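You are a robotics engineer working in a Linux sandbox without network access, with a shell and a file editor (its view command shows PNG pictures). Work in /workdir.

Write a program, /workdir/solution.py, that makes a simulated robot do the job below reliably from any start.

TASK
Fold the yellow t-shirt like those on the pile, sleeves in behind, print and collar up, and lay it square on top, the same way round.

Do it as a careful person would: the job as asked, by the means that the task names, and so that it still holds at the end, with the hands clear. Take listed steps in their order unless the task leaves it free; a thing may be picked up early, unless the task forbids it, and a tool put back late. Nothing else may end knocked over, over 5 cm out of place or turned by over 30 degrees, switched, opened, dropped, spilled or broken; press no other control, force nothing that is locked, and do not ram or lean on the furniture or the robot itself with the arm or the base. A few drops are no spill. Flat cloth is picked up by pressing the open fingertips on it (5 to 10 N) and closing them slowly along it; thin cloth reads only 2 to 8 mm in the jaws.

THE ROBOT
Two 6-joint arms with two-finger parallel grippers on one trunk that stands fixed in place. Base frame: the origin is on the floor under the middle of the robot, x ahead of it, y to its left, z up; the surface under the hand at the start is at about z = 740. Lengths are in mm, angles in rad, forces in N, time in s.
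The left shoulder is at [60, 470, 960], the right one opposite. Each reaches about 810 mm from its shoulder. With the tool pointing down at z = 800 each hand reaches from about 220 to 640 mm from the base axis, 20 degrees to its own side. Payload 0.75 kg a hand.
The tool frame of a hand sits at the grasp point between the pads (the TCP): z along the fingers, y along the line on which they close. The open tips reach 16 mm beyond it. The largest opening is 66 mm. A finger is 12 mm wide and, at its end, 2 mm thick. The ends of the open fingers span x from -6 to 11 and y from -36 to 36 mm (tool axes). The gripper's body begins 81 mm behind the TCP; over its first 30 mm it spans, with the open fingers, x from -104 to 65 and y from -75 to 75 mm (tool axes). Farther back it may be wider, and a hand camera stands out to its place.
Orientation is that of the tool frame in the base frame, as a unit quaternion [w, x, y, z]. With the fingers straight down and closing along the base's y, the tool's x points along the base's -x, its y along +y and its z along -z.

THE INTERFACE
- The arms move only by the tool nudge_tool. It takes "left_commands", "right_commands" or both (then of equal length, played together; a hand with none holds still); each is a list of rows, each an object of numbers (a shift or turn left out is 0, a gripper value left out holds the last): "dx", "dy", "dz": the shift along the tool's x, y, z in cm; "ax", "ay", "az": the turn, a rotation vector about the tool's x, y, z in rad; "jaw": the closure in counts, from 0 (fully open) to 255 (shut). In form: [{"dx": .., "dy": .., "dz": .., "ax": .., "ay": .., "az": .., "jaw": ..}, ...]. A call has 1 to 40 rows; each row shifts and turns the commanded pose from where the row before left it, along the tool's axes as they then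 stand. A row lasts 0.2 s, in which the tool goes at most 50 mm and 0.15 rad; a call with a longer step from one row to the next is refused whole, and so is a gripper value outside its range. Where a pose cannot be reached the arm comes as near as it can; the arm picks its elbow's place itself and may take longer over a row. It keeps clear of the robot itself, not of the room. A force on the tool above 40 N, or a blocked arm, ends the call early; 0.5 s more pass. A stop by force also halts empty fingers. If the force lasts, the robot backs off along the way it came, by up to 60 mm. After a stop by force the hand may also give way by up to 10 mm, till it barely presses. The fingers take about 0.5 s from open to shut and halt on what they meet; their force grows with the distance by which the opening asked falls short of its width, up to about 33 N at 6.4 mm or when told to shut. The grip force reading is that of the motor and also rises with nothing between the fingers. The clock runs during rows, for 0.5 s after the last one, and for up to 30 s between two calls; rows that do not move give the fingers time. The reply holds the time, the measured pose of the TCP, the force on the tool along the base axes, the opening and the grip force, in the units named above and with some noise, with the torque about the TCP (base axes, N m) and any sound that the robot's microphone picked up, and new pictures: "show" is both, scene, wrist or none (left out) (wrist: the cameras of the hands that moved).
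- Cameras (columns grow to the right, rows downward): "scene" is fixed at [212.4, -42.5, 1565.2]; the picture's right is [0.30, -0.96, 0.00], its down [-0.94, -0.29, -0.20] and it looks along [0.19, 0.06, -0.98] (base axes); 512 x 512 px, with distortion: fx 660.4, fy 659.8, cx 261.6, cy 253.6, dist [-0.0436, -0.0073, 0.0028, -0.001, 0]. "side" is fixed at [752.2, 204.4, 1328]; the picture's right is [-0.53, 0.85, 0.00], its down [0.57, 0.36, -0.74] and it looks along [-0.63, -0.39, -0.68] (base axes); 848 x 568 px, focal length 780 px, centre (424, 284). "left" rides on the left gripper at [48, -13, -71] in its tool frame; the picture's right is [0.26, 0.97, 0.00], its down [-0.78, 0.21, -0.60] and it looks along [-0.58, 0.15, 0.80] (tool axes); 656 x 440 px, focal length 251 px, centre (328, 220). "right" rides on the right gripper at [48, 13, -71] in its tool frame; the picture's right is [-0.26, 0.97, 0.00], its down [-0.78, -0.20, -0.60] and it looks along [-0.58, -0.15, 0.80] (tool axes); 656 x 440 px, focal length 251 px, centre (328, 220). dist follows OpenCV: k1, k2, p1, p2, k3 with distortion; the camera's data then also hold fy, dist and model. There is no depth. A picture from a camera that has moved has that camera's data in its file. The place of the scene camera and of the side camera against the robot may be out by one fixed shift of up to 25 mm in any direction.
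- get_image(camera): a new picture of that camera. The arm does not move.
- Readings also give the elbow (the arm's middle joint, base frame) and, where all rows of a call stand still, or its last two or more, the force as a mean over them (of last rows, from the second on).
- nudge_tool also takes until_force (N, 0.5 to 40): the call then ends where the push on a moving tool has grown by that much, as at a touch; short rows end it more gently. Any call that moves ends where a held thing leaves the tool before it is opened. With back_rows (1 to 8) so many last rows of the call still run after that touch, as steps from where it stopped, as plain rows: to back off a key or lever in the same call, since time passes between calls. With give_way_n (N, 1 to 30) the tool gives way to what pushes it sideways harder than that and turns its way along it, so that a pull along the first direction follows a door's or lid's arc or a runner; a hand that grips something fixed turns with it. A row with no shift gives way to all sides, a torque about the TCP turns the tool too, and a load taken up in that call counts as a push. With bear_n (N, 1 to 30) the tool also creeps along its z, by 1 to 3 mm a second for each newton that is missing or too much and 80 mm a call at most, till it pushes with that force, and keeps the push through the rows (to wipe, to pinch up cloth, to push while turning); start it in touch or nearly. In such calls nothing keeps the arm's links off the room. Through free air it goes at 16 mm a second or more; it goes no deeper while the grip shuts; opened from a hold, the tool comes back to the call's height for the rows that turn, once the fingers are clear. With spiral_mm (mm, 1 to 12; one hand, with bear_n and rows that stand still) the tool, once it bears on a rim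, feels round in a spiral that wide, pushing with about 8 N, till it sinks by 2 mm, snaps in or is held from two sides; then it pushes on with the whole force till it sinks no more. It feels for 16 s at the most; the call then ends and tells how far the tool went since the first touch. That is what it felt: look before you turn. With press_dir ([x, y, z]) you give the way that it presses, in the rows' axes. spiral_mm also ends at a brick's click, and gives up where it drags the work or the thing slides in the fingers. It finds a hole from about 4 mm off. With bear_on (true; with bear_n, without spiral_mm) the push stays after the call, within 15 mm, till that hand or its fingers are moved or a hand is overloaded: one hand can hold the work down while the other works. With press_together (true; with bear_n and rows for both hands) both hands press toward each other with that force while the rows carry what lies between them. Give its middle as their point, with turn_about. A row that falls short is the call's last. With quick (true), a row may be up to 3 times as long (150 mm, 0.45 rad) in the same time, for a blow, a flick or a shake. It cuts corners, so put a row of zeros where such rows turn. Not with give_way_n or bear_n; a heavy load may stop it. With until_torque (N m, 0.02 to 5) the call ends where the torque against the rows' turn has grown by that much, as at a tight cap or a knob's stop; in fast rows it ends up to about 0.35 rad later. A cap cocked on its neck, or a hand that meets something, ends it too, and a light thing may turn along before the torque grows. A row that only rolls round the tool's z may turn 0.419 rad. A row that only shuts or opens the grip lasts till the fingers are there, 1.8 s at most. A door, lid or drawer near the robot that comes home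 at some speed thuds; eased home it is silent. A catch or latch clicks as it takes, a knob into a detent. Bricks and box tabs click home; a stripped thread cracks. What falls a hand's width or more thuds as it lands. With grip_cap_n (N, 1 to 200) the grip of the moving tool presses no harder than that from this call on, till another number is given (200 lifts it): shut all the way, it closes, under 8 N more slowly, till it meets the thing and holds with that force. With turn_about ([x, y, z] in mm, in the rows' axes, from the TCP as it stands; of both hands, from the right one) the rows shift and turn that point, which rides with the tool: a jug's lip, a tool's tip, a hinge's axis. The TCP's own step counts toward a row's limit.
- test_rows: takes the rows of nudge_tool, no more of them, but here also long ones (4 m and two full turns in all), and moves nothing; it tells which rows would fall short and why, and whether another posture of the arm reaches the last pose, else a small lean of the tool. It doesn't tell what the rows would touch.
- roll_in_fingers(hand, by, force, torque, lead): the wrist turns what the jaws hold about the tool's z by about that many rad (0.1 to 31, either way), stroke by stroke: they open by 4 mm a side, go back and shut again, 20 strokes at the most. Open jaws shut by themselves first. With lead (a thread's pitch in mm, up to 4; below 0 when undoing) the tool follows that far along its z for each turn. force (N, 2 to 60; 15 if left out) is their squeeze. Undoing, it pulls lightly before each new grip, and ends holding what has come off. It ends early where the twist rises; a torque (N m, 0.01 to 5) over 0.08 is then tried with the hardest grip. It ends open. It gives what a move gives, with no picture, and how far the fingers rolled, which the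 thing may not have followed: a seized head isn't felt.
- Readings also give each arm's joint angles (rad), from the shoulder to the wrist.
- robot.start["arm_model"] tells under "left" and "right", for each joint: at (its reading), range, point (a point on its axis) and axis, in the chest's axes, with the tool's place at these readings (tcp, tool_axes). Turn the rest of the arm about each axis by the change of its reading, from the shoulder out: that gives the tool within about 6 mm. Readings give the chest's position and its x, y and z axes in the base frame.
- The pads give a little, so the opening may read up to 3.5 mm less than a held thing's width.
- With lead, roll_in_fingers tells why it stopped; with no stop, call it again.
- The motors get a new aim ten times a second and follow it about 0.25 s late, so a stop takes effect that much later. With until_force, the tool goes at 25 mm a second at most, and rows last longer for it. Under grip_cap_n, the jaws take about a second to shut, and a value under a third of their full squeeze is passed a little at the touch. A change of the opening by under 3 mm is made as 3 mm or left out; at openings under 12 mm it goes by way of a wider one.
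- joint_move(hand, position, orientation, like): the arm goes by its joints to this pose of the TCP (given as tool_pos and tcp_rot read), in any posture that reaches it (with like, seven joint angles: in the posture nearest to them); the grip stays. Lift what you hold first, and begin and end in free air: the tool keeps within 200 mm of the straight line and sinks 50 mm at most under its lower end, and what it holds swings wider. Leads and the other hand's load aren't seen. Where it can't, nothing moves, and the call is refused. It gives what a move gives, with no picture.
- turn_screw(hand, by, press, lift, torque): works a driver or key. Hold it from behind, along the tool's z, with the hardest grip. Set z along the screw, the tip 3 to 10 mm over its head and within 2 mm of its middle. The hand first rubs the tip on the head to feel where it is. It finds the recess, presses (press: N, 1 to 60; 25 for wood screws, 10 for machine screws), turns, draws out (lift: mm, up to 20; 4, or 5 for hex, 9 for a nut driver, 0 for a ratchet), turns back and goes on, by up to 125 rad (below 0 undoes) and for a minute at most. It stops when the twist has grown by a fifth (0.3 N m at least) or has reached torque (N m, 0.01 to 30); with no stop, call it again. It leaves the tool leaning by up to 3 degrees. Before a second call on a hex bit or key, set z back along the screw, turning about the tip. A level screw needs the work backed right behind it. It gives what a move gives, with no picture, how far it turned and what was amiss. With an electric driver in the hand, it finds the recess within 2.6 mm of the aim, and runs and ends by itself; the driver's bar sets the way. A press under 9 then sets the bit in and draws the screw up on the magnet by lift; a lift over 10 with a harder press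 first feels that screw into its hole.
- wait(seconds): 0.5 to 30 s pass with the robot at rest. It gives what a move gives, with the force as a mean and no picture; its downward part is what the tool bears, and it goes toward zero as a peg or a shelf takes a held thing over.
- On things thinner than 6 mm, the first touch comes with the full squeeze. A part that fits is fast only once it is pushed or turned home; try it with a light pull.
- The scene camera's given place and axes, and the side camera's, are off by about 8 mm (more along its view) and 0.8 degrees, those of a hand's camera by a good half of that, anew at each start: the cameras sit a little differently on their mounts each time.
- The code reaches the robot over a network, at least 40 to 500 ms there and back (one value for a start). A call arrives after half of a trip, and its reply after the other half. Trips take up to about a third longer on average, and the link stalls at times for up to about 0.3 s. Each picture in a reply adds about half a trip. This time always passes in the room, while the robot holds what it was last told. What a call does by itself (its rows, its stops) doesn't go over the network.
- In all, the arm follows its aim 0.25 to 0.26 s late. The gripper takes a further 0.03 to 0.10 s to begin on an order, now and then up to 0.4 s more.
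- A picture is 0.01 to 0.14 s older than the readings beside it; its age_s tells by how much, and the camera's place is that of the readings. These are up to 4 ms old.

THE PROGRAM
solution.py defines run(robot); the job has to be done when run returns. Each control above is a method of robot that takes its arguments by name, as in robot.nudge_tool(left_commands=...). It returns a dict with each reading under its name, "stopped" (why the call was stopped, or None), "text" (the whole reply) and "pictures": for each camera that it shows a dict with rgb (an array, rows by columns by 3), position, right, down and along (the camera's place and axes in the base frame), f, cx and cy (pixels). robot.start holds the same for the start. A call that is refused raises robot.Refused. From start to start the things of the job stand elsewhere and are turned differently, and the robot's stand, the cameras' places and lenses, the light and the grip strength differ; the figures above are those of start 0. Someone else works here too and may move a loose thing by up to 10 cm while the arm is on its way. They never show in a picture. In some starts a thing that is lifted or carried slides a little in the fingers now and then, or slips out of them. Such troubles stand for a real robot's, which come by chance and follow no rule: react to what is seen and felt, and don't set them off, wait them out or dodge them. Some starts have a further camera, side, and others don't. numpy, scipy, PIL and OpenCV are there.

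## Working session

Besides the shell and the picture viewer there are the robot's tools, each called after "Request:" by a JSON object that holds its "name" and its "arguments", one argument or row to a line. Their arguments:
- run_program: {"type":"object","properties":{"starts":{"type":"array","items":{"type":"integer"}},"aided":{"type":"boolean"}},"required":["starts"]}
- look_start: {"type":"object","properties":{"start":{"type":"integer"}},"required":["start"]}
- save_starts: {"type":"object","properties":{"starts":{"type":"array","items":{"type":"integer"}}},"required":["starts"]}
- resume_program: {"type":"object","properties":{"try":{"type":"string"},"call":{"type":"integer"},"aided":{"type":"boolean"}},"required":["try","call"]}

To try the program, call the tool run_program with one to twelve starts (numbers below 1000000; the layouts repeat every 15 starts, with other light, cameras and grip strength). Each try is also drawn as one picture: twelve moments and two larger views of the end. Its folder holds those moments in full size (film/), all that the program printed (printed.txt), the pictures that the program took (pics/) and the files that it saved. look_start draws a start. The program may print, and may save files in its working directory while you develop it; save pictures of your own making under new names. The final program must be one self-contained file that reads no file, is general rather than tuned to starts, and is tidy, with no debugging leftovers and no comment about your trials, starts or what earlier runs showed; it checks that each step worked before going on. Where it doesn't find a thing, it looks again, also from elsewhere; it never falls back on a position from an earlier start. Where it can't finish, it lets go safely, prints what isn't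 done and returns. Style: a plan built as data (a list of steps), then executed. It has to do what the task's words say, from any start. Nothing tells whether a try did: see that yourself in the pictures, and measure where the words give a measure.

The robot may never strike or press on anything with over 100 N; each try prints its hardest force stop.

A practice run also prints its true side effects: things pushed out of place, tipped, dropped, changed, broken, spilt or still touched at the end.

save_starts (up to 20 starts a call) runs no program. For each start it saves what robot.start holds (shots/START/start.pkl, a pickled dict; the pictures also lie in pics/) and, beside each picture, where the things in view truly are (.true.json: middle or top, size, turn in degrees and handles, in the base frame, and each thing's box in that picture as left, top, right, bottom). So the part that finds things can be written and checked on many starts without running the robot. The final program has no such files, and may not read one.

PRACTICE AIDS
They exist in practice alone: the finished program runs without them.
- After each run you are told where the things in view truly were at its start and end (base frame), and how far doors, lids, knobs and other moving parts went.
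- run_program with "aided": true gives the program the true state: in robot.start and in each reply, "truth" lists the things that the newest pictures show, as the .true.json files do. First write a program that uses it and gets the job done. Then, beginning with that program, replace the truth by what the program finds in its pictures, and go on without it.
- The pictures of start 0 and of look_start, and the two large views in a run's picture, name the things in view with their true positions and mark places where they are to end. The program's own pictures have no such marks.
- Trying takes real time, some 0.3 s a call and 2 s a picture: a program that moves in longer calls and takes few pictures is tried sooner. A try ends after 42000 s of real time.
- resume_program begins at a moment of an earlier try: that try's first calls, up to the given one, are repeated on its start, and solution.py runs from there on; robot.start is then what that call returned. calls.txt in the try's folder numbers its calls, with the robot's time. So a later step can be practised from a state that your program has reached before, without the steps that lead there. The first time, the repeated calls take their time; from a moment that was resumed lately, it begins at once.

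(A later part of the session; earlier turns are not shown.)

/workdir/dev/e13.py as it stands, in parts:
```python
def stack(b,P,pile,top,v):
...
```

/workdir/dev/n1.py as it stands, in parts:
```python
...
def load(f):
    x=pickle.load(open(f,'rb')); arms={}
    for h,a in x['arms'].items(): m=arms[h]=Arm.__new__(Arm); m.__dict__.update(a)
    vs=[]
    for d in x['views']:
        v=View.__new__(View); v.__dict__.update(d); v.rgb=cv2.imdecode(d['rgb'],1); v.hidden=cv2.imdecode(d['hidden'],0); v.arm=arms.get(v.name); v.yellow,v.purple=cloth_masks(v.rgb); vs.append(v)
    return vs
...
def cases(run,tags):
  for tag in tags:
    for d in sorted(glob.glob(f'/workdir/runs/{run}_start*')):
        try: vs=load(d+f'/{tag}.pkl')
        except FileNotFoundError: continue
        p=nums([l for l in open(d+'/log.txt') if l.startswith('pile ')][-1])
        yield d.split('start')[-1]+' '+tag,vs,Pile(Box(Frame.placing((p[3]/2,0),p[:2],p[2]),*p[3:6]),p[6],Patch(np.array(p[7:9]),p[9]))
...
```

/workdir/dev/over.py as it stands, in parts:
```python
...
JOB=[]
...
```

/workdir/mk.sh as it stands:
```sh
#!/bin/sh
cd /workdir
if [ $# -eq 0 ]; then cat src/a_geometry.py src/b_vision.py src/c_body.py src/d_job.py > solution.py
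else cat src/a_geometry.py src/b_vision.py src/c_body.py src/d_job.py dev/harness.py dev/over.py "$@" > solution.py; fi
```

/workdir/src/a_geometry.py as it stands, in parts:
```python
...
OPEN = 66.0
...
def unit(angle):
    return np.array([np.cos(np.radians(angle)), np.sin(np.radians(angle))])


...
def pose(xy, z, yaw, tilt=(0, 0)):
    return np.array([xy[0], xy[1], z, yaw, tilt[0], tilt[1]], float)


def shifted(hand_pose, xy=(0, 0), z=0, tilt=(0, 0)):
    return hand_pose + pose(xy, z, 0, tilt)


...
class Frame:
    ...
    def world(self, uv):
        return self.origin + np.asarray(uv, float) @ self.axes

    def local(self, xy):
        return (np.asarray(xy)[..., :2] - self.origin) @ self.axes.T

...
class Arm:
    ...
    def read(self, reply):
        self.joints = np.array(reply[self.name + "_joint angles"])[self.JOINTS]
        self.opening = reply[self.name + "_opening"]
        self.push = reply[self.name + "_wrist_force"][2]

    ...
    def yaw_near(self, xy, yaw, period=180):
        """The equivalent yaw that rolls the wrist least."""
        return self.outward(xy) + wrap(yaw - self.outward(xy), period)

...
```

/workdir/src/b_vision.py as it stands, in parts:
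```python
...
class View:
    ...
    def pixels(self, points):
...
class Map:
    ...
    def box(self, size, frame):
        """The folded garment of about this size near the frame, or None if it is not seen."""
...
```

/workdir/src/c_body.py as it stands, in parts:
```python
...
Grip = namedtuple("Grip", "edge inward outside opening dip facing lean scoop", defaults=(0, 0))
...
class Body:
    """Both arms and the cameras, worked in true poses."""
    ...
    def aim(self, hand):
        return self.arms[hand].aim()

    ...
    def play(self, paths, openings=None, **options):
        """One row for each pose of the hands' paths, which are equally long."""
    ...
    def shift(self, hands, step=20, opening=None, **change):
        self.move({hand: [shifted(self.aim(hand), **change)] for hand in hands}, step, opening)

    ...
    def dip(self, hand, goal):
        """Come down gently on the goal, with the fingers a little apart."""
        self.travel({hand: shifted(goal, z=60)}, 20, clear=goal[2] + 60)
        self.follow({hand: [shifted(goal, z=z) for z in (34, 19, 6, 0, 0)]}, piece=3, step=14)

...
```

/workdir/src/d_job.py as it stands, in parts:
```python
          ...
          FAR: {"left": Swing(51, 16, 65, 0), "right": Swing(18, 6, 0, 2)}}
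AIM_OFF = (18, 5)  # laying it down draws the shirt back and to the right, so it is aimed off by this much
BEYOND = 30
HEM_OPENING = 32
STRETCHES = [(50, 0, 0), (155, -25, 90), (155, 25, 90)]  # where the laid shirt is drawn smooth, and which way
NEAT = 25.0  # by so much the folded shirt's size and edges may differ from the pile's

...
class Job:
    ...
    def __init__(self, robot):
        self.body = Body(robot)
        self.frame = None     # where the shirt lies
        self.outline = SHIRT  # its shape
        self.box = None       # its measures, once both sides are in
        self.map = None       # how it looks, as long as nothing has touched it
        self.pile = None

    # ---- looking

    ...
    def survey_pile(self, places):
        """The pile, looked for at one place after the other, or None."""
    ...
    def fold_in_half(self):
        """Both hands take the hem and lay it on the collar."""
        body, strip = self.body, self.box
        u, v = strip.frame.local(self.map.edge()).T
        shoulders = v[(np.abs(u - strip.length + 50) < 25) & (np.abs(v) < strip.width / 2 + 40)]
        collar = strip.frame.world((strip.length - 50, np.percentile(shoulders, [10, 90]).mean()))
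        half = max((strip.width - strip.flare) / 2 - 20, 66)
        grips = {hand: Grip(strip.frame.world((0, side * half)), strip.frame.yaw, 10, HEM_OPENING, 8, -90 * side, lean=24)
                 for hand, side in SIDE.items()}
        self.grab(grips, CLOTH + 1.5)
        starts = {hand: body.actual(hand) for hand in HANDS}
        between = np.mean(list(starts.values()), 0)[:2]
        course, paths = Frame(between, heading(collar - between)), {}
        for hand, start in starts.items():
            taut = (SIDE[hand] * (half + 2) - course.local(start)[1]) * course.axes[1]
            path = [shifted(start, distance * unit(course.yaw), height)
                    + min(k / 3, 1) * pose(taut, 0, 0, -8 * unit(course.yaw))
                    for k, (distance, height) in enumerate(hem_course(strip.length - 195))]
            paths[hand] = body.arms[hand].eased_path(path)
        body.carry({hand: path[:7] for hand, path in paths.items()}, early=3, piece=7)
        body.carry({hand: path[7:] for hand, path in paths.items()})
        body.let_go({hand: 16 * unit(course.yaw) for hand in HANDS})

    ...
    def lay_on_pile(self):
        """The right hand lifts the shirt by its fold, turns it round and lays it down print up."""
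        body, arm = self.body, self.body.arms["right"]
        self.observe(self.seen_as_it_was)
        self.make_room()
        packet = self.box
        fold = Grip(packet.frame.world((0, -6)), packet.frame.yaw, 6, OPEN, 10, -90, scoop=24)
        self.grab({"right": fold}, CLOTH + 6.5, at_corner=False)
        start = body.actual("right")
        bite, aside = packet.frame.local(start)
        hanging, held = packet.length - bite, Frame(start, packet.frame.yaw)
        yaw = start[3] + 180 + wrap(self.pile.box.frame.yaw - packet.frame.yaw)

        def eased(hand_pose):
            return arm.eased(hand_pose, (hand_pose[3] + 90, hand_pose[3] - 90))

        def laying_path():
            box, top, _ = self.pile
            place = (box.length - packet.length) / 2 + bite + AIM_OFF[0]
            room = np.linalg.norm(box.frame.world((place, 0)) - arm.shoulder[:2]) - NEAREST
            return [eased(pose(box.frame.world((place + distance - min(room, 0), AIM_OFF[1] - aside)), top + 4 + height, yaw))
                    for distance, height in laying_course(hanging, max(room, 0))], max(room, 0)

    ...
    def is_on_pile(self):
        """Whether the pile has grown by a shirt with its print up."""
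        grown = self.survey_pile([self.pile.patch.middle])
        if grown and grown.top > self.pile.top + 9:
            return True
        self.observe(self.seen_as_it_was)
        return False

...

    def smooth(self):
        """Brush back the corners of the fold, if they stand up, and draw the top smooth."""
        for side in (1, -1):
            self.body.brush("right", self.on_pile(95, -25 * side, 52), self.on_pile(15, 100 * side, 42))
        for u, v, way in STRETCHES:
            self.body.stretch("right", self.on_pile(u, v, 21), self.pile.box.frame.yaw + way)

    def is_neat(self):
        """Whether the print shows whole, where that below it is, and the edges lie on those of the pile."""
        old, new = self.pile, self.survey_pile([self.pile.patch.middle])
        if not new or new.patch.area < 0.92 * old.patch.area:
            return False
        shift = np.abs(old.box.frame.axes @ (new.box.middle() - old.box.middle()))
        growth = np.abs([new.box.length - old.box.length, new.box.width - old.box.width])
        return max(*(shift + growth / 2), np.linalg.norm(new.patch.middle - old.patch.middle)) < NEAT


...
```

View /workdir/tmp/m.png

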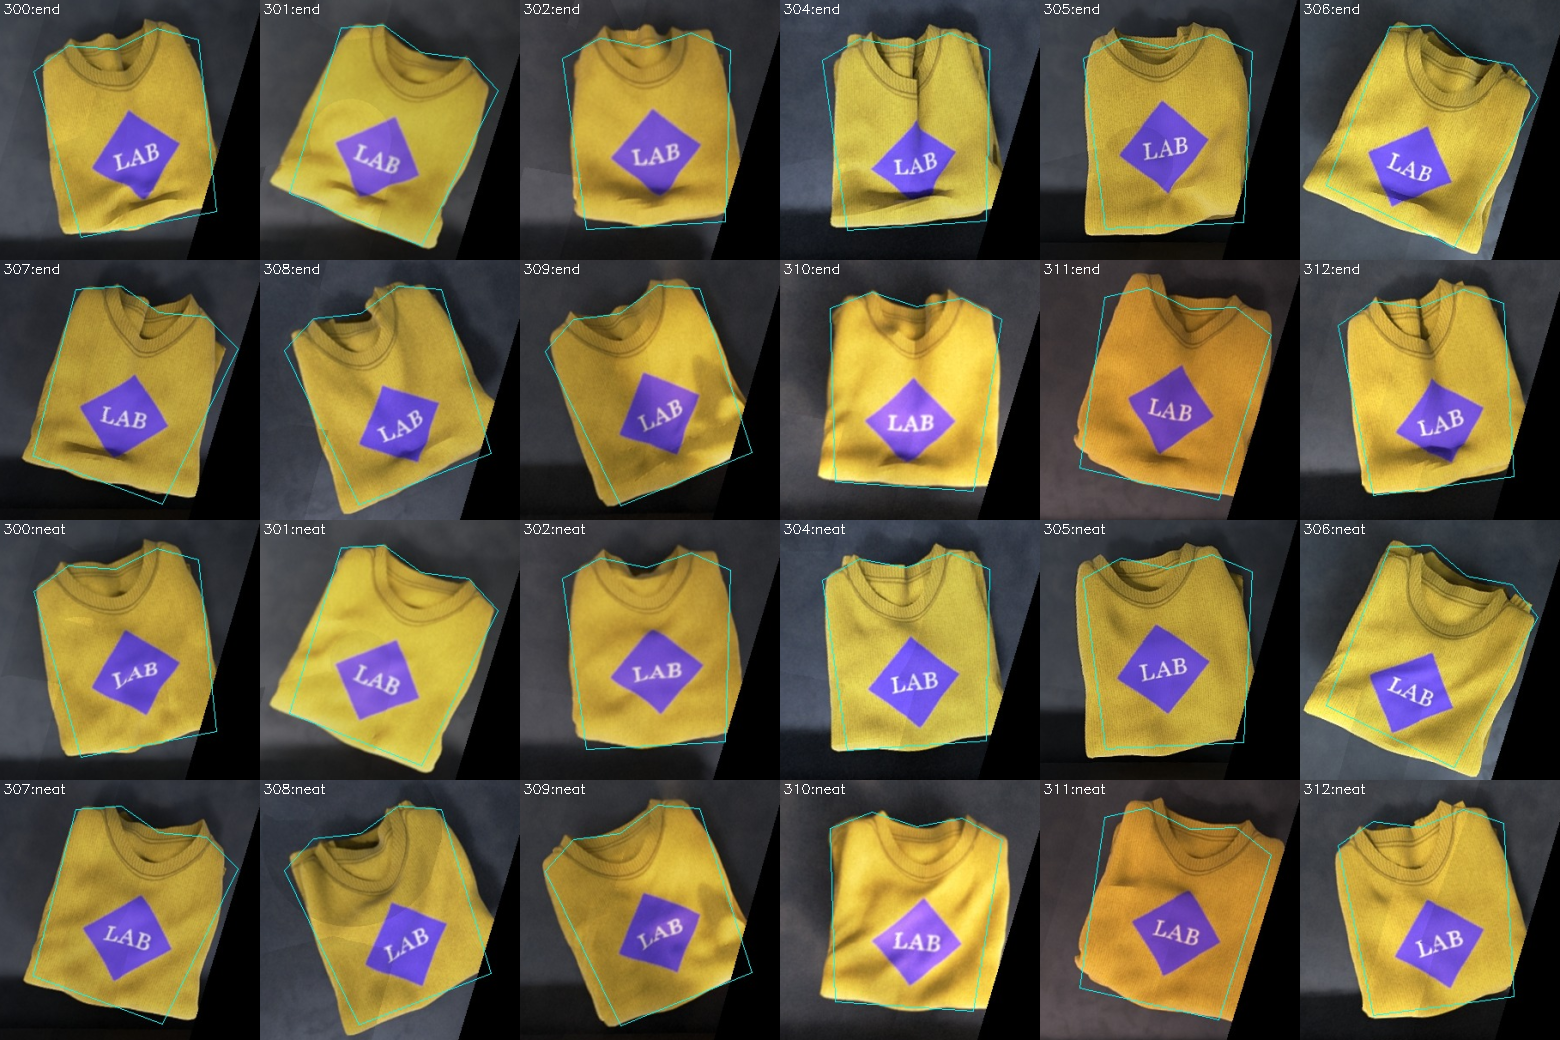

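```bash
cd /workdir; python3 -c "
import pickle
x=pickle.load(open('runs/031_start306/neat.pkl','rb'))
for t in x['truth'][:2]: print(t)
"; cat > dev/n2.py <<'E'
"""visual hull of the laid shirt: half widths at stations along the pile"""
exec(open('/workdir/dev/n1.py').read().split("if __name__")[0])
def hull(vs,F,z0,z1):
    u,v=np.meshgrid(np.arange(-40,270,1.),np.arange(-140,141,1.),indexing='ij'); xy=F.world(np.stack([u,v],-1)); occ=np.zeros(u.shape,bool)
    for z in np.arange(z0,z1+1,4):
        P=np.dstack([xy,np.full(u.shape,z)]); ok=np.ones(u.shape,bool)
        for w in vs:
            px=w.pixels(P).astype(np.float32); m=cv2.morphologyEx(w.yellow|w.purple,cv2.MORPH_CLOSE,np.ones((5,5),np.uint8))
            c=cv2.remap(m.astype(np.float32),px,None,1); k=cv2.remap((1-w.hidden).astype(np.float32),px,None,1)>.99; ok&=~(k&(c<.5))
        occ|=ok
    return occ
if __name__=='__main__':
  ims=[]
  for name,vs,old in cases(sys.argv[1],sys.argv[2].split(',')):
    o=hull(vs,old.box.frame,old.top+18,old.top+26); n,lab,st,_=cv2.connectedComponentsWithStats(o.astype(np.uint8)); o=lab==lab[150,140]
    ext=lambda r:(np.flatnonzero(r)[[0,-1]] if r.any() else np.array([0,0]))
    print(name,'u',ext(o[:,70:210].any(1))-40,' '.join('%d:%d..%d'%(u,*(ext(o[u+40])-140)) for u in (15,40,100,180)),'w',[int(np.ptp(ext(o[u+40]))) for u in (15,40,100,180)])
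E
python3 dev/n2.py 031 neat
```

```text
{'name': 'yellow t-shirt', 'centre': [415.0, -515.0, 814.0], 'corners': [[489.0, -639.0, 818.0], [561.0, -478.0, 809.0], [372.0, -394.0, 837.0], [298.0, -576.0, 820.0]], 'top_z': 842.0, 'own_corners': [[550.0, -507.0, 811.0], [494.0, -630.0, 818.0], [448.0, -486.0, 819.0], [403.0, -558.0, 809.0]], 'lies_open': 0.28, 'neck': [510.0, -555.0, 814.0]}
{'name': 'folded yellow t-shirt', 'centre': [437.0, -528.0, 792.0], 'size': [189.0, 229.0, 21.0], 'yaw': -115.0, 'tilt': 0, 'foot_top_z': [782.0, 802.0]}
300 neat u [ -4 228] 15:-85..87 40:-99..93 100:-88..97 180:-86..94 w [172, 192, 185, 180]
301 neat u [ -5 216] 15:-93..101 40:-93..100 100:-96..97 180:-93..92 w [194, 193, 193, 185]
302 neat u [  1 225] 15:-78..82 40:-106..86 100:-97..93 180:-85..85 w [160, 192, 190, 170]
304 neat u [ -3 228] 15:-96..92 40:-103..94 100:-95..94 180:-88..92 w [188, 197, 189, 180]
305 neat u [ -8 225] 15:-98..96 40:-93..99 100:-89..99 180:-81..103 w [194, 192, 188, 184]
306 neat u [-12 210] 15:-104..98 40:-103..97 100:-98..96 180:-90..95 w [202, 200, 194, 185]
307 neat u [ -5 235] 15:-81..88 40:-107..89 100:-97..93 180:-85..95 w [169, 196, 190, 180]
308 neat u [ -6 219] 15:-96..92 40:-104..91 100:-99..92 180:-94..88 w [188, 195, 191, 182]
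309 neat u [ -2 225] 15:-100..89 40:-98..95 100:-93..97 180:-91..99 w [189, 193, 190, 190]
310 neat u [ -2 221] 15:-105..89 40:-103..94 100:-108..88 180:-106..96 w [194, 197, 196, 202]
311 neat u [ -3 232] 15:-107..73 40:-107..95 100:-110..92 180:-109..81 w [180, 202, 202, 190]
312 neat u [ -4 232] 15:-77..84 40:-108..90 100:-100..97 180:-86..100 w [161, 198, 197, 186]
```

```bash
cd /workdir; python3 dev/sheet.py 031 low:.15:.3:.85:.85 4 390; cat > dev/cor.py <<'E'
"""cor.py run tag: the true outline corners of the shirt against those of the pile's top shirt"""
import sys,glob,pickle,numpy as np
for d in sorted(glob.glob(f'/workdir/runs/{sys.argv[1]}_start*')):
  o=''
  for tag in sys.argv[2].split(','):
    try: T=pickle.load(open(d+f'/{tag}.pkl','rb'))['truth']
    except FileNotFoundError: continue
    s=[t for t in T if t['name']=='yellow t-shirt'][0]; p=max((t for t in T if t['name'].startswith('folded')),key=lambda t:t['centre'][2]); a=np.radians(p['yaw']+90)
    C=np.array(s['corners']); L=(C[:,:2]-p['centre'][:2])@np.array([[np.cos(a),-np.sin(a)],[np.sin(a),np.cos(a)]]); k=np.lexsort((L[:,1]<0,L[:,0]>0))
    o+=f" | {tag} {s['top_z']:.0f} "+' '.join('%+d,%+d,%d'%(*(np.abs(L[i])-(114.5,94.5)),C[i,2]) for i in k)
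  print(d.split('start')[-1],o)
E
python3 dev/cor.py 031 end,neat; python3 dev/cor.py 027 neat
```

```text
300  | end 848 -17,-8,819 -25,+5,831 -19,-9,806 -11,-20,807 | neat 843 -14,-7,814 -22,+4,827 -25,+0,805 -10,-20,809
301  | end 850 -18,+3,830 -15,-11,827 -27,-2,804 -24,-12,807 | neat 843 -9,+3,832 -6,-9,826 -28,+0,805 -25,-6,811
302  | end 847 -23,-12,818 -28,+7,829 -14,-19,810 -1,-25,810 | neat 844 -21,-12,813 -25,+8,821 -22,-12,805 -5,-19,810
304  | end 857 -17,-9,837 -38,+8,827 -8,-26,812 -10,-20,806 | neat 843 -8,-6,825 -26,+10,819 -8,-20,807 -9,-18,806
305  | end 864 -5,-3,830 -37,-7,844 -14,-5,806 +1,-36,805 | neat 839 +0,-3,824 -24,+2,820 -21,+9,812 +3,-47,810
306  | end 850 -2,+1,840 -16,+5,824 -22,-1,806 -18,-22,818 | neat 842 +1,+0,837 -8,+7,820 -23,+3,809 -20,-15,818
307  | end 846 -6,-11,828 -34,+13,825 -31,+0,802 -7,-34,807 | neat 844 -4,-11,825 -30,+13,821 -29,+3,801 -10,-20,805
308  | end 848 -8,-1,826 -28,+6,833 -16,-7,804 -18,-22,818 | neat 839 -7,-2,825 -21,+11,817 -18,-5,807 -24,-11,815
309  | end 846 -16,-7,829 -26,+2,836 -14,-15,816 -14,-13,811 | neat 842 -13,-7,825 -23,+4,829 -22,+0,817 -15,-12,810
310  | end 847 -17,-5,822 -25,+13,817 -30,+0,805 -15,-13,809 | neat 844 -16,-5,820 -21,+14,810 -30,+6,805 -22,+6,808
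311  | end 845 -29,-9,815 -27,+10,825 -4,-19,823 -7,-8,809 | neat 844 -37,-2,814 -20,+13,815 -15,-9,800 -12,+8,811
312  | end 850 -11,-19,825 -34,+11,830 -33,-11,816 -10,-22,810 | neat 846 -5,-19,819 -30,+13,823 -43,+5,813 -12,-22,812
210  | neat 839 +1,-24,826 -27,+28,820 -25,-20,809 -8,-3,825
211  | neat 838 +2,+0,819 -18,+8,811 -29,-7,809 -17,-9,807
212  | neat 839 -21,+3,825 -10,+5,815 -9,-21,812 -11,-18,808
213  | neat 852 -12,-11,821 -22,+16,823 -21,-29,807 -14,-8,808
214  | neat 838 -13,-9,816 -9,+16,822 -16,-26,814 -16,+1,813
215  | neat 841 -2,-13,827 -15,+22,813 -26,-24,812 -35,+13,821
216  | neat 864 +2,-3,804 +8,+21,789 -32,-41,809 -30,-13,809
217  | neat 838 -13,-6,814 -15,+15,819 -17,-11,803 -30,+20,753
219  | neat 837 +0,-12,809 -14,+9,822 -17,-17,812 -14,-11,806
221  | neat 854 +6,+1,811 +30,-5,799 -13,-28,815 -38,+9,808
222  | neat 836 +3,-17,814 -19,+19,822 -26,-11,821 -12,-16,810
223  | neat 835 -1,-7,826 -13,+15,819 -29,-6,825 -11,-23,820
```

View /workdir/tmp/m.png

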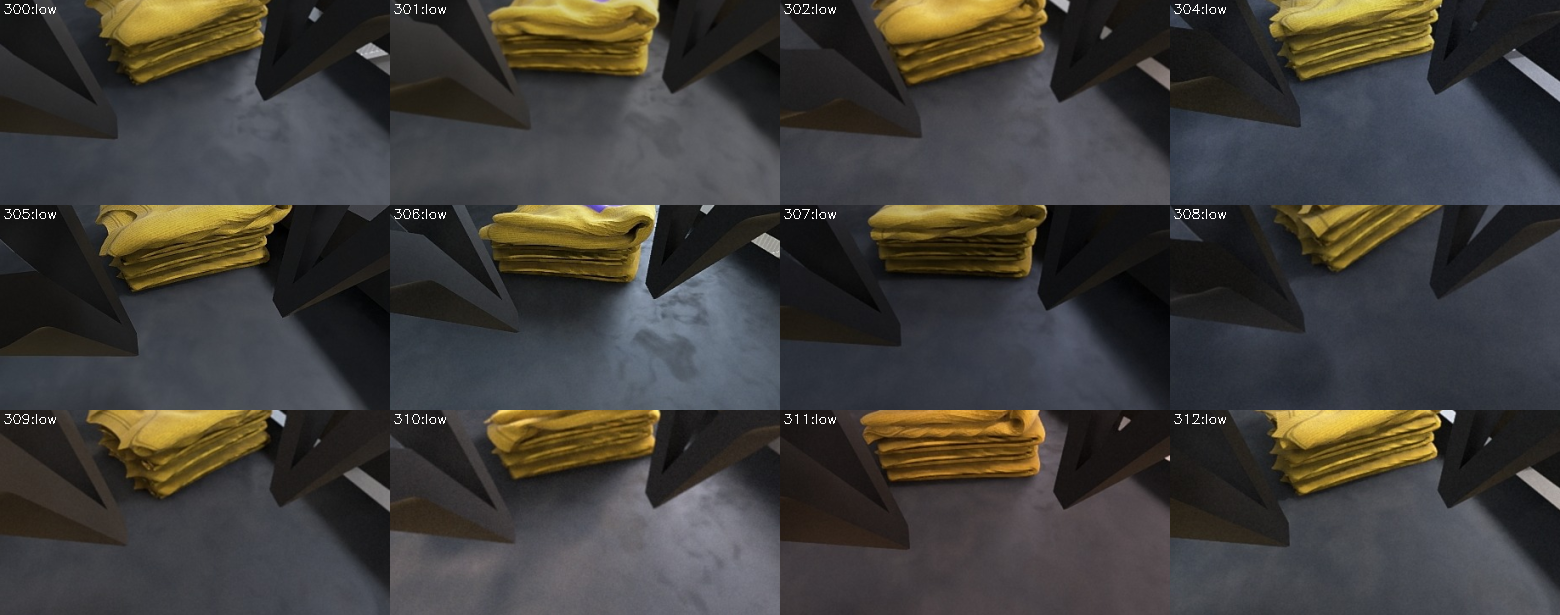

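```bash
cd /workdir; python3 - <<'E'
p='src/d_job.py'; s=open(p).read()
s=s.replace('''AIM_OFF = (18, 5)  # laying it down draws the shirt back and to the right, so it is aimed off by this much
BEYOND = 30
HEM_OPENING = 32
STRETCHES = [(50, 0, 0), (155, -25, 90), (155, 25, 90)]  # where the laid shirt is drawn smooth, and which way
''','''AHEAD = 17.0  # letting go draws the shirt back by about this much, so it is laid down ahead of its place
BEYOND = 30
# Where the laid shirt is drawn smooth, and which way; and where else, if a crease hides part of its print.
STRETCHES = [(50, 0, 0), (145, 0, 90)]
AT_CREASES = [(155, -25, 90), (155, 25, 90), (110, -25, 90), (110, 25, 90)]
''')
s=s.replace('HEM_OPENING','37').replace('strip.length - 195','strip.length - 200').replace('bite + AIM_OFF[0]','bite + AHEAD').replace('AIM_OFF[1] - aside))','0))')
s=s.replace('Grip(packet.frame.world((0, -6)), packet','Grip(packet.frame.origin, packet').replace('bite, aside = packet.frame.local(start)','bite = packet.frame.local(start)[0]')
s=s.replace('''        self.pile = None

''','''        self.pile = None      # the pile as it was without the shirt
        self.laid = None      # and with the shirt on it

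''')
s=s.replace('''        grown = self.survey_pile([self.pile.patch.middle])
        if grown and grown.top > self.pile.top + 9:''','''        self.laid = self.survey_pile([self.pile.patch.middle])
        if self.laid and self.laid.top > self.pile.top + 9:''')
s=s.replace('''    def smooth(self):''','''    def print_shown(self):
        return self.laid.patch.area / self.pile.patch.area if self.laid else 0

    def smooth(self):''').replace('for u, v, way in STRETCHES:','for u, v, way in (AT_CREASES if self.print_shown() < 0.88 else []) + STRETCHES:')
s=s.replace('''        old, new = self.pile, self.survey_pile([self.pile.patch.middle])
        if not new or new.patch.area < 0.92 * old.patch.area:
            return False
''','''        self.laid = self.survey_pile([self.pile.patch.middle])
        if self.print_shown() < 0.92:
            return False
        old, new = self.pile, self.laid
''')
open(p,'w').write(s)
E
python3 dev/n1.py 031 end,neat | cut -c1-100
cat > dev/v32.py <<'E'
VARIANTS={k:dict(corners=i%2,beyond=30 if i%4<2 else 38) for i,k in enumerate([3,13,0,1,2,4,6,7,8,10,11,12,5,9])}
def setup(v):
    global BEYOND
    BEYOND=v.get('beyond',30)
    if v.get('corners'): STRETCHES.extend([(38,58,135),(38,-58,45)])
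E
./mk.sh dev/v32.py; NW=20 timeout 500 python3 dev/fake.py 5 | tail -4
```

```text
300 end dz 33.0 area 0.92 print [10.3 -3.2] box [2.7 1.9] -1 [ -2.7   1.9 -33.2] gap [-12.2   1.1  2
301 end dz 27.0 area 0.96 print [4.3 0.3] box [-0.6  2.2] -4 [ -4.4   9.  -33.5] gap [-8.9 -0.5 18.1
302 end dz 30.0 area 0.95 print [11.9 -5.7] box [ 7.5 -1.1] 5 [ -1.    1.8 -58. ] gap [-15.    0.6  
304 end dz 30.0 area 0.80 print [ 2.  -3.4] box [ 4.3 -2.4] 2 [ -6.4  -1.7 -66.5] gap [-13.7  -0.3  
305 end dz 33.0 area 0.96 print [19.5  4.3] box [-0.7  4.4] -1 [  0.7  -0.7 -22. ] gap [-13.9   2.4 
306 end dz 27.0 area 0.87 print [-8.1  2.1] box [-7.1  0.6] -0 [ -6.9  13.5 -52.5] gap [-18.2   2.1 
307 end dz 30.0 area 0.95 print [ 7.7 -5. ] box [3.7 2.7] 6 [ -0.6   0.4 -46.3] gap [-18.5  -0.4  26
308 end dz 30.0 area 0.88 print [-1.2  4.3] box [ 1.7 -0.7] 2 [ -6.8   5.4 -37. ] gap [-12.8  -0.2  
309 end dz 30.0 area 0.92 print [10.3 -1.3] box [1.9 0.9] 1 [ -3.1   7.1 -31.6] gap [-7.3  0.8 13.5]
310 end dz 30.0 area 0.91 print [ 3.5 -4.8] box [ 3.3 -3. ] 0 [ -7.2  10.  -39.5] gap [-7.9 -1.1 25.
311 end dz 30.0 area 0.92 print [16.1 -5.9] box [ 8.5 -4.7] -1 [  3.1   8.5 -46.6] gap [-13.3   4.8 
312 end dz 30.0 area 0.87 print [ 2.7 -8.4] box [ 4.2 -2.8] 4 [ -4.    5.3 -54.1] gap [-11.5  -0.3  
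300 neat dz 33.0 area 0.92 print [11.8 -2.2] box [0.9 4. ] 1 [ -2.5   6.3 -13.9] gap [-12.    1.9  2
301 neat dz 27.0 area 0.97 print [ 1.4 -0.9] box [-4.4  0.6] -4 [ -5.   11.9 -27.6] gap [-8.3  2.9 1
302 neat dz 33.0 area 0.95 print [12.8 -6.6] box [ 3.9 -1.9] 5 [ -8.4   3.8 -46.5] gap [-14.4  -0.9 
304 neat dz 27.0 area 0.96 print [ 2.8 -3.1] box [0.3 0. ] 4 [  2.9  10.4 -43.2] gap [-8.7  3.1 26.5
305 neat dz 30.0 area 0.97 print [17.4  6.1] box [-0.8  6.5] 4 [  0.    9.3 -28.1] gap [-15.9   7.1 
306 neat dz 24.0 area 0.92 print [-14.   -2.5] box [-10.2  -1.2] -0 [ -4.4  18.9 -37.1] gap [-22.   
307 neat dz 27.0 area 1.00 print [ 9.  -9.1] box [ 3.3 -0.9] 4 [  4.1   7.9 -29.4] gap [-12.6   2.9 
308 neat dz 30.0 area 0.95 print [-4.7 -2.9] box [-2.7 -4.2] 1 [ -2.8  10.1 -23.9] gap [-20.2   1.9 
309 neat dz 27.0 area 0.92 print [11.6 -2. ] box [1.7 3.1] 4 [  4.7  12.7 -10.6] gap [-6.4  3.8 16.1
310 neat dz 27.0 area 0.94 print [  3.1 -12.8] box [  0.6 -10. ] -4 [ -5.7  15.5 -21.5] gap [-6.5  1
311 neat dz 27.0 area 0.95 print [ 15.  -14.2] box [  3.5 -11. ] -5 [  1.6  14.3 -24.9] gap [-13.7  
312 neat dz 30.0 area 0.96 print [ 0.2 -7. ] box [0.4 0.5] 8 [ -4.7  13.9 -21.5] gap [-10.7   3.1  2
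    ('left', 'short', 7, ((570.0), (250.0), (820.0), (-120.0), (-0.0), (0.0)))
    ('right', 'short', 13, ((560.0), (-70.0), (770.0), (90.0), (-0.0), (20.0)))
    ('right', 'short', 8, ((550.0), (-70.0), (770.0), (90.0), (-0.0), (20.0)))
    ('right', 'short', 8, ((560.0), (-70.0), (780.0), (90.0), (0.0), (20.0)))
```

```bash
cd /workdir; python3 - <<'E'
p='src/d_job.py'; s=open(p).read()
s=s.replace('self.print_shown() < 0.88','self.print_shown() < 0.85').replace('self.print_shown() < 0.92','self.print_shown() < 0.9')
open(p,'w').write(s)
E
cat > dev/v32.py <<'E'
VARIANTS={k:dict(kind=i%3,beyond=30 if i%2 else 38) for i,k in enumerate([3,13,0,1,2,4,6,7,8,10,11,12,5,9])}
def stretch(self,hand,point,way):
    arm=self.arms[hand]; slide=0
    if way-JOB[0].pile.box.frame.yaw>120: slide=18
    self.dip(hand,arm.eased(pose(point,point[2],arm.yaw_near(point,way+90))))
    self.play({hand:[shifted(self.aim(hand),unit(way)*slide*min(k/5,1)) for k in range(1,7)]},[29,38,47,56,OPEN,OPEN]); self.shift([hand],z=60)
Body.stretch=stretch
def setup(v):
    global BEYOND
    BEYOND=v.get('beyond',30)
    if v.get('kind'): STRETCHES[0]=(58,0,180)
    if v.get('kind')==2: STRETCHES.extend([(52,50,150),(52,-50,210)])
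E
./mk.sh dev/v32.py; NW=20 timeout 500 python3 dev/fake.py 5 | head -1
```

```text
5 time 397 warnings 4
```

Request:
{"name": "run_program", "arguments": {
  "starts": [315,316,317,318,319,321,322,323,325,326,327,328],
  "aided": true
}}

```text
start 315: the program ran to its end; ended at 518 s after 356 calls; force stops 0; side effects: none; picture: runs/032_start315/film.png
truly, at the start (base frame, mm): yellow t-shirt middle [450.0, 47.0, 742.0], its own corners (two of the hem, then the upper outer ends) [[217.0, -118.0, 742.0], [220.0, 215.0, 742.0], [567.0, 298.0, 743.0], [563.0, -207.0, 743.0]], the middle of its top edge [653.0, 45.0, 742.0], 100% lying open; folded yellow t-shirt middle [393.0, -441.0, 792.0], turned -79.0 degrees; folded yellow t-shirt middle [405.0, -435.0, 771.0], turned -78.0 degrees; folded yellow t-shirt middle [398.0, -431.0, 750.0], turned -81.0 degrees
truly, at the end (base frame, mm): yellow t-shirt middle [365.0, -449.0, 813.0], its own corners (two of the hem, then the upper outer ends) [[445.0, -404.0, 817.0], [475.0, -479.0, 811.0], [395.0, -413.0, 814.0], [402.0, -482.0, 815.0]], the middle of its top edge [475.0, -429.0, 804.0], 29% lying open; folded yellow t-shirt middle [393.0, -441.0, 792.0], turned -79.0 degrees; folded yellow t-shirt middle [405.0, -435.0, 771.0], turned -78.0 degrees; folded yellow t-shirt middle [398.0, -431.0, 750.0], turned -81.0 degrees

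start 316: the program ran to its end; ended at 532 s after 343 calls; force stops 0; side effects: none; picture: runs/032_start316/film.png
truly, at the start (base frame, mm): yellow t-shirt middle [427.0, -38.0, 742.0], its own corners (two of the hem, then the upper outer ends) [[200.0, -210.0, 742.0], [192.0, 123.0, 742.0], [536.0, 217.0, 743.0], [548.0, -288.0, 743.0]], the middle of its top edge [630.0, -33.0, 742.0], 100% lying open; folded yellow t-shirt middle [373.0, -454.0, 792.0], turned -113.0 degrees; folded yellow t-shirt middle [380.0, -459.0, 771.0], turned -112.0 degrees; folded yellow t-shirt middle [376.0, -449.0, 750.0], turned -114.0 degrees
truly, at the end (base frame, mm): yellow t-shirt middle [364.0, -435.0, 815.0], its own corners (two of the hem, then the upper outer ends) [[466.0, -430.0, 811.0], [456.0, -489.0, 815.0], [395.0, -421.0, 822.0], [373.0, -472.0, 813.0]], the middle of its top edge [466.0, -472.0, 811.0], 27% lying open; folded yellow t-shirt middle [373.0, -454.0, 792.0], turned -113.0 degrees; folded yellow t-shirt middle [380.0, -459.0, 771.0], turned -112.0 degrees; folded yellow t-shirt middle [376.0, -449.0, 750.0], turned -114.0 degrees

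start 317: the program ran to its end; ended at 549 s after 348 calls; force stops 0; side effects: none; picture: runs/032_start317/film.png
truly, at the start (base frame, mm): yellow t-shirt middle [441.0, -34.0, 742.0], its own corners (two of the hem, then the upper outer ends) [[199.0, -184.0, 742.0], [221.0, 148.0, 742.0], [573.0, 210.0, 743.0], [538.0, -293.0, 743.0]], the middle of its top edge [643.0, -47.0, 742.0], 100% lying open; folded yellow t-shirt middle [368.0, -488.0, 792.0], turned -88.0 degrees; folded yellow t-shirt middle [380.0, -488.0, 771.0], turned -87.0 degrees; folded yellow t-shirt middle [373.0, -484.0, 750.0], turned -89.0 degrees
truly, at the end (base frame, mm): yellow t-shirt middle [354.0, -497.0, 815.0], its own corners (two of the hem, then the upper outer ends) [[466.0, -448.0, 815.0], [450.0, -540.0, 808.0], [389.0, -458.0, 818.0], [372.0, -536.0, 811.0]], the middle of its top edge [463.0, -483.0, 804.0], 27% lying open; folded yellow t-shirt middle [368.0, -488.0, 792.0], turned -88.0 degrees; folded yellow t-shirt middle [380.0, -488.0, 771.0], turned -87.0 degrees; folded yellow t-shirt middle [373.0, -484.0, 750.0], turned -89.0 degrees

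start 318: the program ran to its end; ended at 669 s after 355 calls; force stops 0; side effects: none; picture: runs/032_start318/film.png
truly, at the start (base frame, mm): yellow t-shirt middle [462.0, 154.0, 742.0], its own corners (two of the hem, then the upper outer ends) [[279.0, -65.0, 742.0], [196.0, 257.0, 742.0], [510.0, 426.0, 743.0], [636.0, -62.0, 743.0]], the middle of its top edge [658.0, 204.0, 742.0], 100% lying open; folded yellow t-shirt middle [412.0, -341.0, 792.0], turned -100.0 degrees; folded yellow t-shirt middle [421.0, -351.0, 771.0], turned -99.0 degrees; folded yellow t-shirt middle [416.0, -345.0, 750.0], turned -101.0 degrees
truly, at the end (base frame, mm): yellow t-shirt middle [388.0, -343.0, 815.0], its own corners (two of the hem, then the upper outer ends) [[505.0, -299.0, 813.0], [474.0, -381.0, 815.0], [408.0, -288.0, 816.0], [397.0, -392.0, 819.0]], the middle of its top edge [497.0, -374.0, 804.0], 27% lying open; folded yellow t-shirt middle [412.0, -341.0, 792.0], turned -100.0 degrees; folded yellow t-shirt middle [421.0, -351.0, 771.0], turned -99.0 degrees; folded yellow t-shirt middle [416.0, -345.0, 750.0], turned -101.0 degrees
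differs 2

start 319: the program ran to its end; ended at 526 s after 355 calls; force stops 0; side effects: none; picture: runs/032_start319/film.png
truly, at the start (base frame, mm): yellow t-shirt middle [470.0, 106.0, 742.0], its own corners (two of the hem, then the upper outer ends) [[233.0, -53.0, 742.0], [244.0, 280.0, 742.0], [593.0, 354.0, 743.0], [576.0, -150.0, 743.0]], the middle of its top edge [673.0, 99.0, 742.0], 100% lying open; folded yellow t-shirt middle [351.0, -304.0, 792.0], turned -88.0 degrees; folded yellow t-shirt middle [364.0, -303.0, 771.0], turned -87.0 degrees; folded yellow t-shirt middle [357.0, -300.0, 750.0], turned -89.0 degrees
truly, at the end (base frame, mm): yellow t-shirt middle [339.0, -309.0, 815.0], its own corners (two of the hem, then the upper outer ends) [[462.0, -283.0, 804.0], [436.0, -330.0, 815.0], [362.0, -293.0, 828.0], [361.0, -344.0, 811.0]], the middle of its top edge [447.0, -317.0, 804.0], 27% lying open; folded yellow t-shirt middle [351.0, -304.0, 792.0], turned -88.0 degrees; folded yellow t-shirt middle [364.0, -303.0, 771.0], turned -87.0 degrees; folded yellow t-shirt middle [357.0, -300.0, 750.0], turned -89.0 degrees

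start 321: the program ran to its end; ended at 486 s after 312 calls; force stops 4, the hardest at 50 N; side effects: none; picture: runs/032_start321/film.png
truly, at the start (base frame, mm): yellow t-shirt middle [427.0, -68.0, 742.0], its own corners (two of the hem, then the upper outer ends) [[196.0, -235.0, 742.0], [195.0, 98.0, 742.0], [542.0, 184.0, 743.0], [542.0, -320.0, 743.0]], the middle of its top edge [630.0, -68.0, 742.0], 100% lying open; folded yellow t-shirt middle [437.0, -528.0, 792.0], turned -115.0 degrees; folded yellow t-shirt middle [443.0, -531.0, 771.0], turned -114.0 degrees; folded yellow t-shirt middle [440.0, -522.0, 750.0], turned -117.0 degrees
truly, at the end (base frame, mm): yellow t-shirt middle [327.0, 154.0, 747.0], its own corners (two of the hem, then the upper outer ends) [[352.0, -71.0, 757.0], [302.0, -67.0, 760.0], [349.0, 265.0, 745.0], [287.0, 262.0, 758.0]], the middle of its top edge [329.0, 355.0, 742.0], 55% lying open; folded yellow t-shirt middle [437.0, -528.0, 792.0], turned -115.0 degrees; folded yellow t-shirt middle [443.0, -531.0, 771.0], turned -114.0 degrees; folded yellow t-shirt middle [440.0, -522.0, 750.0], turned -117.0 degrees
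!! ['follow', 'follow', 'move'] stopped in row 4 (left hand): the force on the tool passed its limit at 48 N (the readings
Broke off the step 'draw the shirt nearer': stopped in row 4 (left hand): the force on the tool passed its limit at 48 N (the readings are from after the stop); the commanded pose is now the measured one.
!! ['follow', 'follow', 'move'] stopped in row 4 (left hand): the force on the tool passed its limit at 45 N (the readings
Broke off the step 'draw the shirt nearer': stopped in row 4 (left hand): the force on the tool passed its limit at 45 N (the readings are from after the stop); the commanded pose is now the measured one.
differs 3
!! ['follow', 'follow', 'move'] stopped in row 4 (left hand): the force on the tool passed its limit at 48 N (the readings
Broke off the step 'draw the shirt nearer': stopped in row 4 (left hand): the force on the tool passed its limit at 48 N (the readings are from after the stop); the commanded pose is now the measured one.
differs 3
!! ['follow', 'follow', 'move'] stopped in row 4 (left hand): the force on the tool passed its limit at 50 N (the readings
Broke off the step 'draw the shirt nearer': stopped in row 4 (left hand): the force on the tool passed its limit at 50 N (the readings are from after the stop); the commanded pose is now the measured one.
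Gave up: 4 goes did not do it. Not done: draw the shirt nearer; fold the far side and sleeve in; turn the hem to the robot; fold the hem up to the collar; look at the pile again; lay the shirt on the pile; smooth it out.

start 322: the program ran to its end; ended at 916 s after 594 calls; force stops 0; side effects: none; picture: runs/032_start322/film.png
truly, at the start (base frame, mm): yellow t-shirt middle [436.0, 70.0, 742.0], its own corners (two of the hem, then the upper outer ends) [[205.0, -97.0, 742.0], [204.0, 236.0, 742.0], [550.0, 323.0, 743.0], [552.0, -182.0, 743.0]], the middle of its top edge [639.0, 70.0, 742.0], 100% lying open; folded yellow t-shirt middle [334.0, -373.0, 792.0], turned -111.0 degrees; folded yellow t-shirt middle [342.0, -379.0, 771.0], turned -110.0 degrees; folded yellow t-shirt middle [337.0, -370.0, 750.0], turned -113.0 degrees
truly, at the end (base frame, mm): yellow t-shirt middle [317.0, -375.0, 812.0], its own corners (two of the hem, then the upper outer ends) [[442.0, -331.0, 810.0], [390.0, -466.0, 813.0], [358.0, -358.0, 814.0], [316.0, -423.0, 812.0]], the middle of its top edge [402.0, -456.0, 809.0], 30% lying open; folded yellow t-shirt middle [333.0, -374.0, 792.0], turned -111.0 degrees; folded yellow t-shirt middle [341.0, -379.0, 771.0], turned -110.0 degrees; folded yellow t-shirt middle [337.0, -370.0, 750.0], turned -113.0 degrees
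Gave up: 4 goes did not do it. Not done: smooth it out.

start 323: the program ran to its end; ended at 513 s after 356 calls; force stops 0; side effects: none; picture: runs/032_start323/film.png
truly, at the start (base frame, mm): yellow t-shirt middle [439.0, 106.0, 742.0], its own corners (two of the hem, then the upper outer ends) [[205.0, -57.0, 742.0], [211.0, 276.0, 742.0], [558.0, 356.0, 743.0], [549.0, -148.0, 743.0]], the middle of its top edge [642.0, 102.0, 742.0], 100% lying open; folded yellow t-shirt middle [466.0, -332.0, 792.0], turned -69.0 degrees; folded yellow t-shirt middle [476.0, -333.0, 771.0], turned -68.0 degrees; folded yellow t-shirt middle [469.0, -328.0, 750.0], turned -70.0 degrees
truly, at the end (base frame, mm): yellow t-shirt middle [436.0, -334.0, 815.0], its own corners (two of the hem, then the upper outer ends) [[523.0, -262.0, 812.0], [533.0, -305.0, 812.0], [442.0, -283.0, 828.0], [471.0, -360.0, 811.0]], the middle of its top edge [537.0, -286.0, 812.0], 28% lying open; folded yellow t-shirt middle [465.0, -332.0, 792.0], turned -69.0 degrees; folded yellow t-shirt middle [476.0, -333.0, 771.0], turned -68.0 degrees; folded yellow t-shirt middle [469.0, -328.0, 750.0], turned -70.0 degrees

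start 325: the program ran to its end; ended at 981 s after 500 calls; force stops 0; side effects: none; picture: runs/032_start325/film.png
truly, at the start (base frame, mm): yellow t-shirt middle [447.0, 139.0, 742.0], its own corners (two of the hem, then the upper outer ends) [[228.0, -43.0, 742.0], [204.0, 289.0, 742.0], [543.0, 399.0, 743.0], [580.0, -104.0, 743.0]], the middle of its top edge [649.0, 154.0, 742.0], 100% lying open; folded yellow t-shirt middle [399.0, -294.0, 792.0], turned -95.0 degrees; folded yellow t-shirt middle [409.0, -300.0, 771.0], turned -94.0 degrees; folded yellow t-shirt middle [403.0, -296.0, 750.0], turned -96.0 degrees
truly, at the end (base frame, mm): yellow t-shirt middle [384.0, -304.0, 816.0], its own corners (two of the hem, then the upper outer ends) [[487.0, -259.0, 806.0], [489.0, -346.0, 813.0], [414.0, -266.0, 819.0], [395.0, -349.0, 822.0]], the middle of its top edge [489.0, -321.0, 821.0], 26% lying open; folded yellow t-shirt middle [399.0, -294.0, 792.0], turned -95.0 degrees; folded yellow t-shirt middle [409.0, -300.0, 771.0], turned -94.0 degrees; folded yellow t-shirt middle [403.0, -296.0, 750.0], turned -96.0 degrees
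Gave up: 4 goes did not do it. Not done: smooth it out.

start 326: the program ran to its end; ended at 530 s after 348 calls; force stops 0; side effects: none; picture: runs/032_start326/film.png
truly, at the start (base frame, mm): yellow t-shirt middle [459.0, 93.0, 742.0], its own corners (two of the hem, then the upper outer ends) [[229.0, -75.0, 742.0], [226.0, 258.0, 742.0], [572.0, 346.0, 743.0], [576.0, -158.0, 743.0]], the middle of its top edge [662.0, 94.0, 742.0], 100% lying open; folded yellow t-shirt middle [421.0, -396.0, 792.0], turned -105.0 degrees; folded yellow t-shirt middle [430.0, -405.0, 771.0], turned -103.0 degrees
truly, at the end (base frame, mm): yellow t-shirt middle [405.0, -393.0, 815.0], its own corners (two of the hem, then the upper outer ends) [[531.0, -338.0, 803.0], [494.0, -483.0, 814.0], [440.0, -377.0, 820.0], [411.0, -441.0, 811.0]], the middle of its top edge [517.0, -418.0, 804.0], 28% lying open; folded yellow t-shirt middle [421.0, -396.0, 792.0], turned -105.0 degrees; folded yellow t-shirt middle [430.0, -405.0, 771.0], turned -103.0 degrees; folded yellow t-shirt middle [425.0, -396.0, 750.0], turned -106.0 degrees

start 327: the program ran to its end; ended at 518 s after 357 calls; force stops 0; side effects: none; picture: runs/032_start327/film.png
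truly, at the start (base frame, mm): yellow t-shirt middle [437.0, 91.0, 742.0], its own corners (two of the hem, then the upper outer ends) [[192.0, -55.0, 742.0], [222.0, 277.0, 742.0], [574.0, 331.0, 743.0], [525.0, -169.0, 742.0]], the middle of its top edge [639.0, 72.0, 742.0], 100% lying open; folded yellow t-shirt middle [352.0, -350.0, 792.0], turned -84.0 degrees; folded yellow t-shirt middle [365.0, -345.0, 771.0], turned -83.0 degrees; folded yellow t-shirt middle [358.0, -342.0, 750.0], turned -86.0 degrees
truly, at the end (base frame, mm): yellow t-shirt middle [340.0, -362.0, 814.0], its own corners (two of the hem, then the upper outer ends) [[446.0, -325.0, 817.0], [444.0, -368.0, 811.0], [363.0, -320.0, 826.0], [361.0, -406.0, 812.0]], the middle of its top edge [446.0, -343.0, 804.0], 27% lying open; folded yellow t-shirt middle [352.0, -350.0, 792.0], turned -84.0 degrees; folded yellow t-shirt middle [365.0, -345.0, 771.0], turned -83.0 degrees; folded yellow t-shirt middle [358.0, -342.0, 750.0], turned -86.0 degrees

start 328: the program ran to its end; ended at 483 s after 342 calls; force stops 0; side effects: none; picture: runs/032_start328/film.png
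truly, at the start (base frame, mm): yellow t-shirt middle [431.0, 71.0, 742.0], its own corners (two of the hem, then the upper outer ends) [[184.0, -71.0, 742.0], [217.0, 260.0, 742.0], [571.0, 311.0, 743.0], [520.0, -191.0, 743.0]], the middle of its top edge [633.0, 51.0, 742.0], 100% lying open; folded yellow t-shirt middle [359.0, -326.0, 792.0], turned -75.0 degrees; folded yellow t-shirt middle [371.0, -323.0, 771.0], turned -74.0 degrees; folded yellow t-shirt middle [364.0, -318.0, 750.0], turned -77.0 degrees
truly, at the end (base frame, mm): yellow t-shirt middle [345.0, -329.0, 814.0], its own corners (two of the hem, then the upper outer ends) [[437.0, -262.0, 808.0], [466.0, -361.0, 811.0], [363.0, -282.0, 816.0], [377.0, -371.0, 812.0]], the middle of its top edge [447.0, -289.0, 804.0], 28% lying open; folded yellow t-shirt middle [359.0, -326.0, 792.0], turned -75.0 degrees; folded yellow t-shirt middle [371.0, -323.0, 771.0], turned -74.0 degrees; folded yellow t-shirt middle [364.0, -318.0, 750.0], turned -77.0 degrees
```

```bash
cd /workdir; python3 dev/cor.py 032 neat; python3 dev/n1.py 032 neat | cut -c1-92; for d in runs/032*; do echo ${d#*start} $(head -1 $d/log.txt) $(grep CHECK $d/log.txt | grep False | cut -d' ' -f2); done; python3 dev/sheet.py 032 end,neat 6 260
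```

```text
315  | neat 833 +11,-2,820 +7,+2,819 -40,-10,814 -41,+6,820
316  | neat 847 -3,-4,821 -28,+1,826 -34,+11,816 -8,-38,811
317  | neat 840 -12,-9,821 -10,+9,826 -18,-21,810 -16,+0,822
318  | neat 846 -14,-5,816 -4,+2,821 -32,-17,810 -17,-8,809
319  | neat 838 -26,-5,819 -8,+6,813 -10,-41,821 -18,-1,810
321 
322  | neat 849 -31,+3,828 -7,-1,826 -29,+15,801 -14,+1,794
323  | neat 836 +11,-5,809 -5,-3,812 -47,+5,803 -35,-15,806
325  | neat 842 -8,-21,824 -20,+11,821 -27,-35,828 -21,+4,804
326  | neat 839 -3,-11,832 -13,+7,826 -23,-10,803 -13,-13,826
327  | neat 836 -8,-12,817 -19,+19,806 -19,-34,809 -19,+5,807
328  | neat 839 -12,+1,828 -8,+3,822 -26,-2,814 -29,-2,808
315 neat dz 24.0 area 0.97 print [-14.3  -6.7] box [-15.5  -4.5] 1 [  3.3  16.  -15.5] gap [
316 neat dz 33.0 area 0.92 print [8.8 1.8] box [-4.2 11.9] 4 [ -8.6  10.6 -20.5] gap [-19.  
317 neat dz 27.0 area 0.97 print [ 6.9 -4.7] box [-0.3 -7.9] -1 [  1.   15.4 -31.1] gap [-12
318 neat dz 33.0 area 0.93 print [  1.1 -23.8] box [-11.3  -7.2] -2 [-10.5   7.2 -29.4] gap 
319 neat dz 30.0 area 0.97 print [  5.9 -11.5] box [-0.8 -5.9] -3 [  0.3   4.4 -31.9] gap [-
322 neat dz 30.0 area 0.76 print [  4.9 -32.3] box [-4.8 -4.1] -4 [-6.8 20.3 -2.8] gap [-23.
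323 neat dz 33.0 area 0.98 print [-12.8   3.1] box [-13.    7.2] 4 [  1.9   6.4 -11.7] gap [
325 neat dz 30.0 area 0.83 print [  6.6 -23.6] box [ -4.8 -13.9] -1 [-14.    9.7 -35.4] gap 
326 neat dz 30.0 area 0.95 print [ 5.1 -6.8] box [-3.2 -2.8] -0 [  0.7  10.2 -24.3] gap [-8.
327 neat dz 30.0 area 1.00 print [  3.6 -14.5] box [ -1.  -11.8] 0 [ -2.   12.5 -26.1] gap [
328 neat dz 27.0 area 1.00 print [-1.1  3.5] box [-1.2  1.3] 2 [  0.2  18.4 -17.4] gap [-7.7
315 0 {'kind': 2, 'beyond': 38}
316 1 {'kind': 0, 'beyond': 30}
317 2 {'kind': 1, 'beyond': 38}
318 3 {'kind': 0, 'beyond': 38}
319 4 {'kind': 2, 'beyond': 30}
321 6 {'kind': 0, 'beyond': 38} foldB slid slid slid slid
322 7 {'kind': 1, 'beyond': 30} neat neat neat neat
323 8 {'kind': 2, 'beyond': 38}
325 10 {'kind': 0, 'beyond': 30} neat neat neat neat
326 11 {'kind': 1, 'beyond': 38}
327 12 {'kind': 2, 'beyond': 30}
328 13 {'kind': 1, 'beyond': 30}
```

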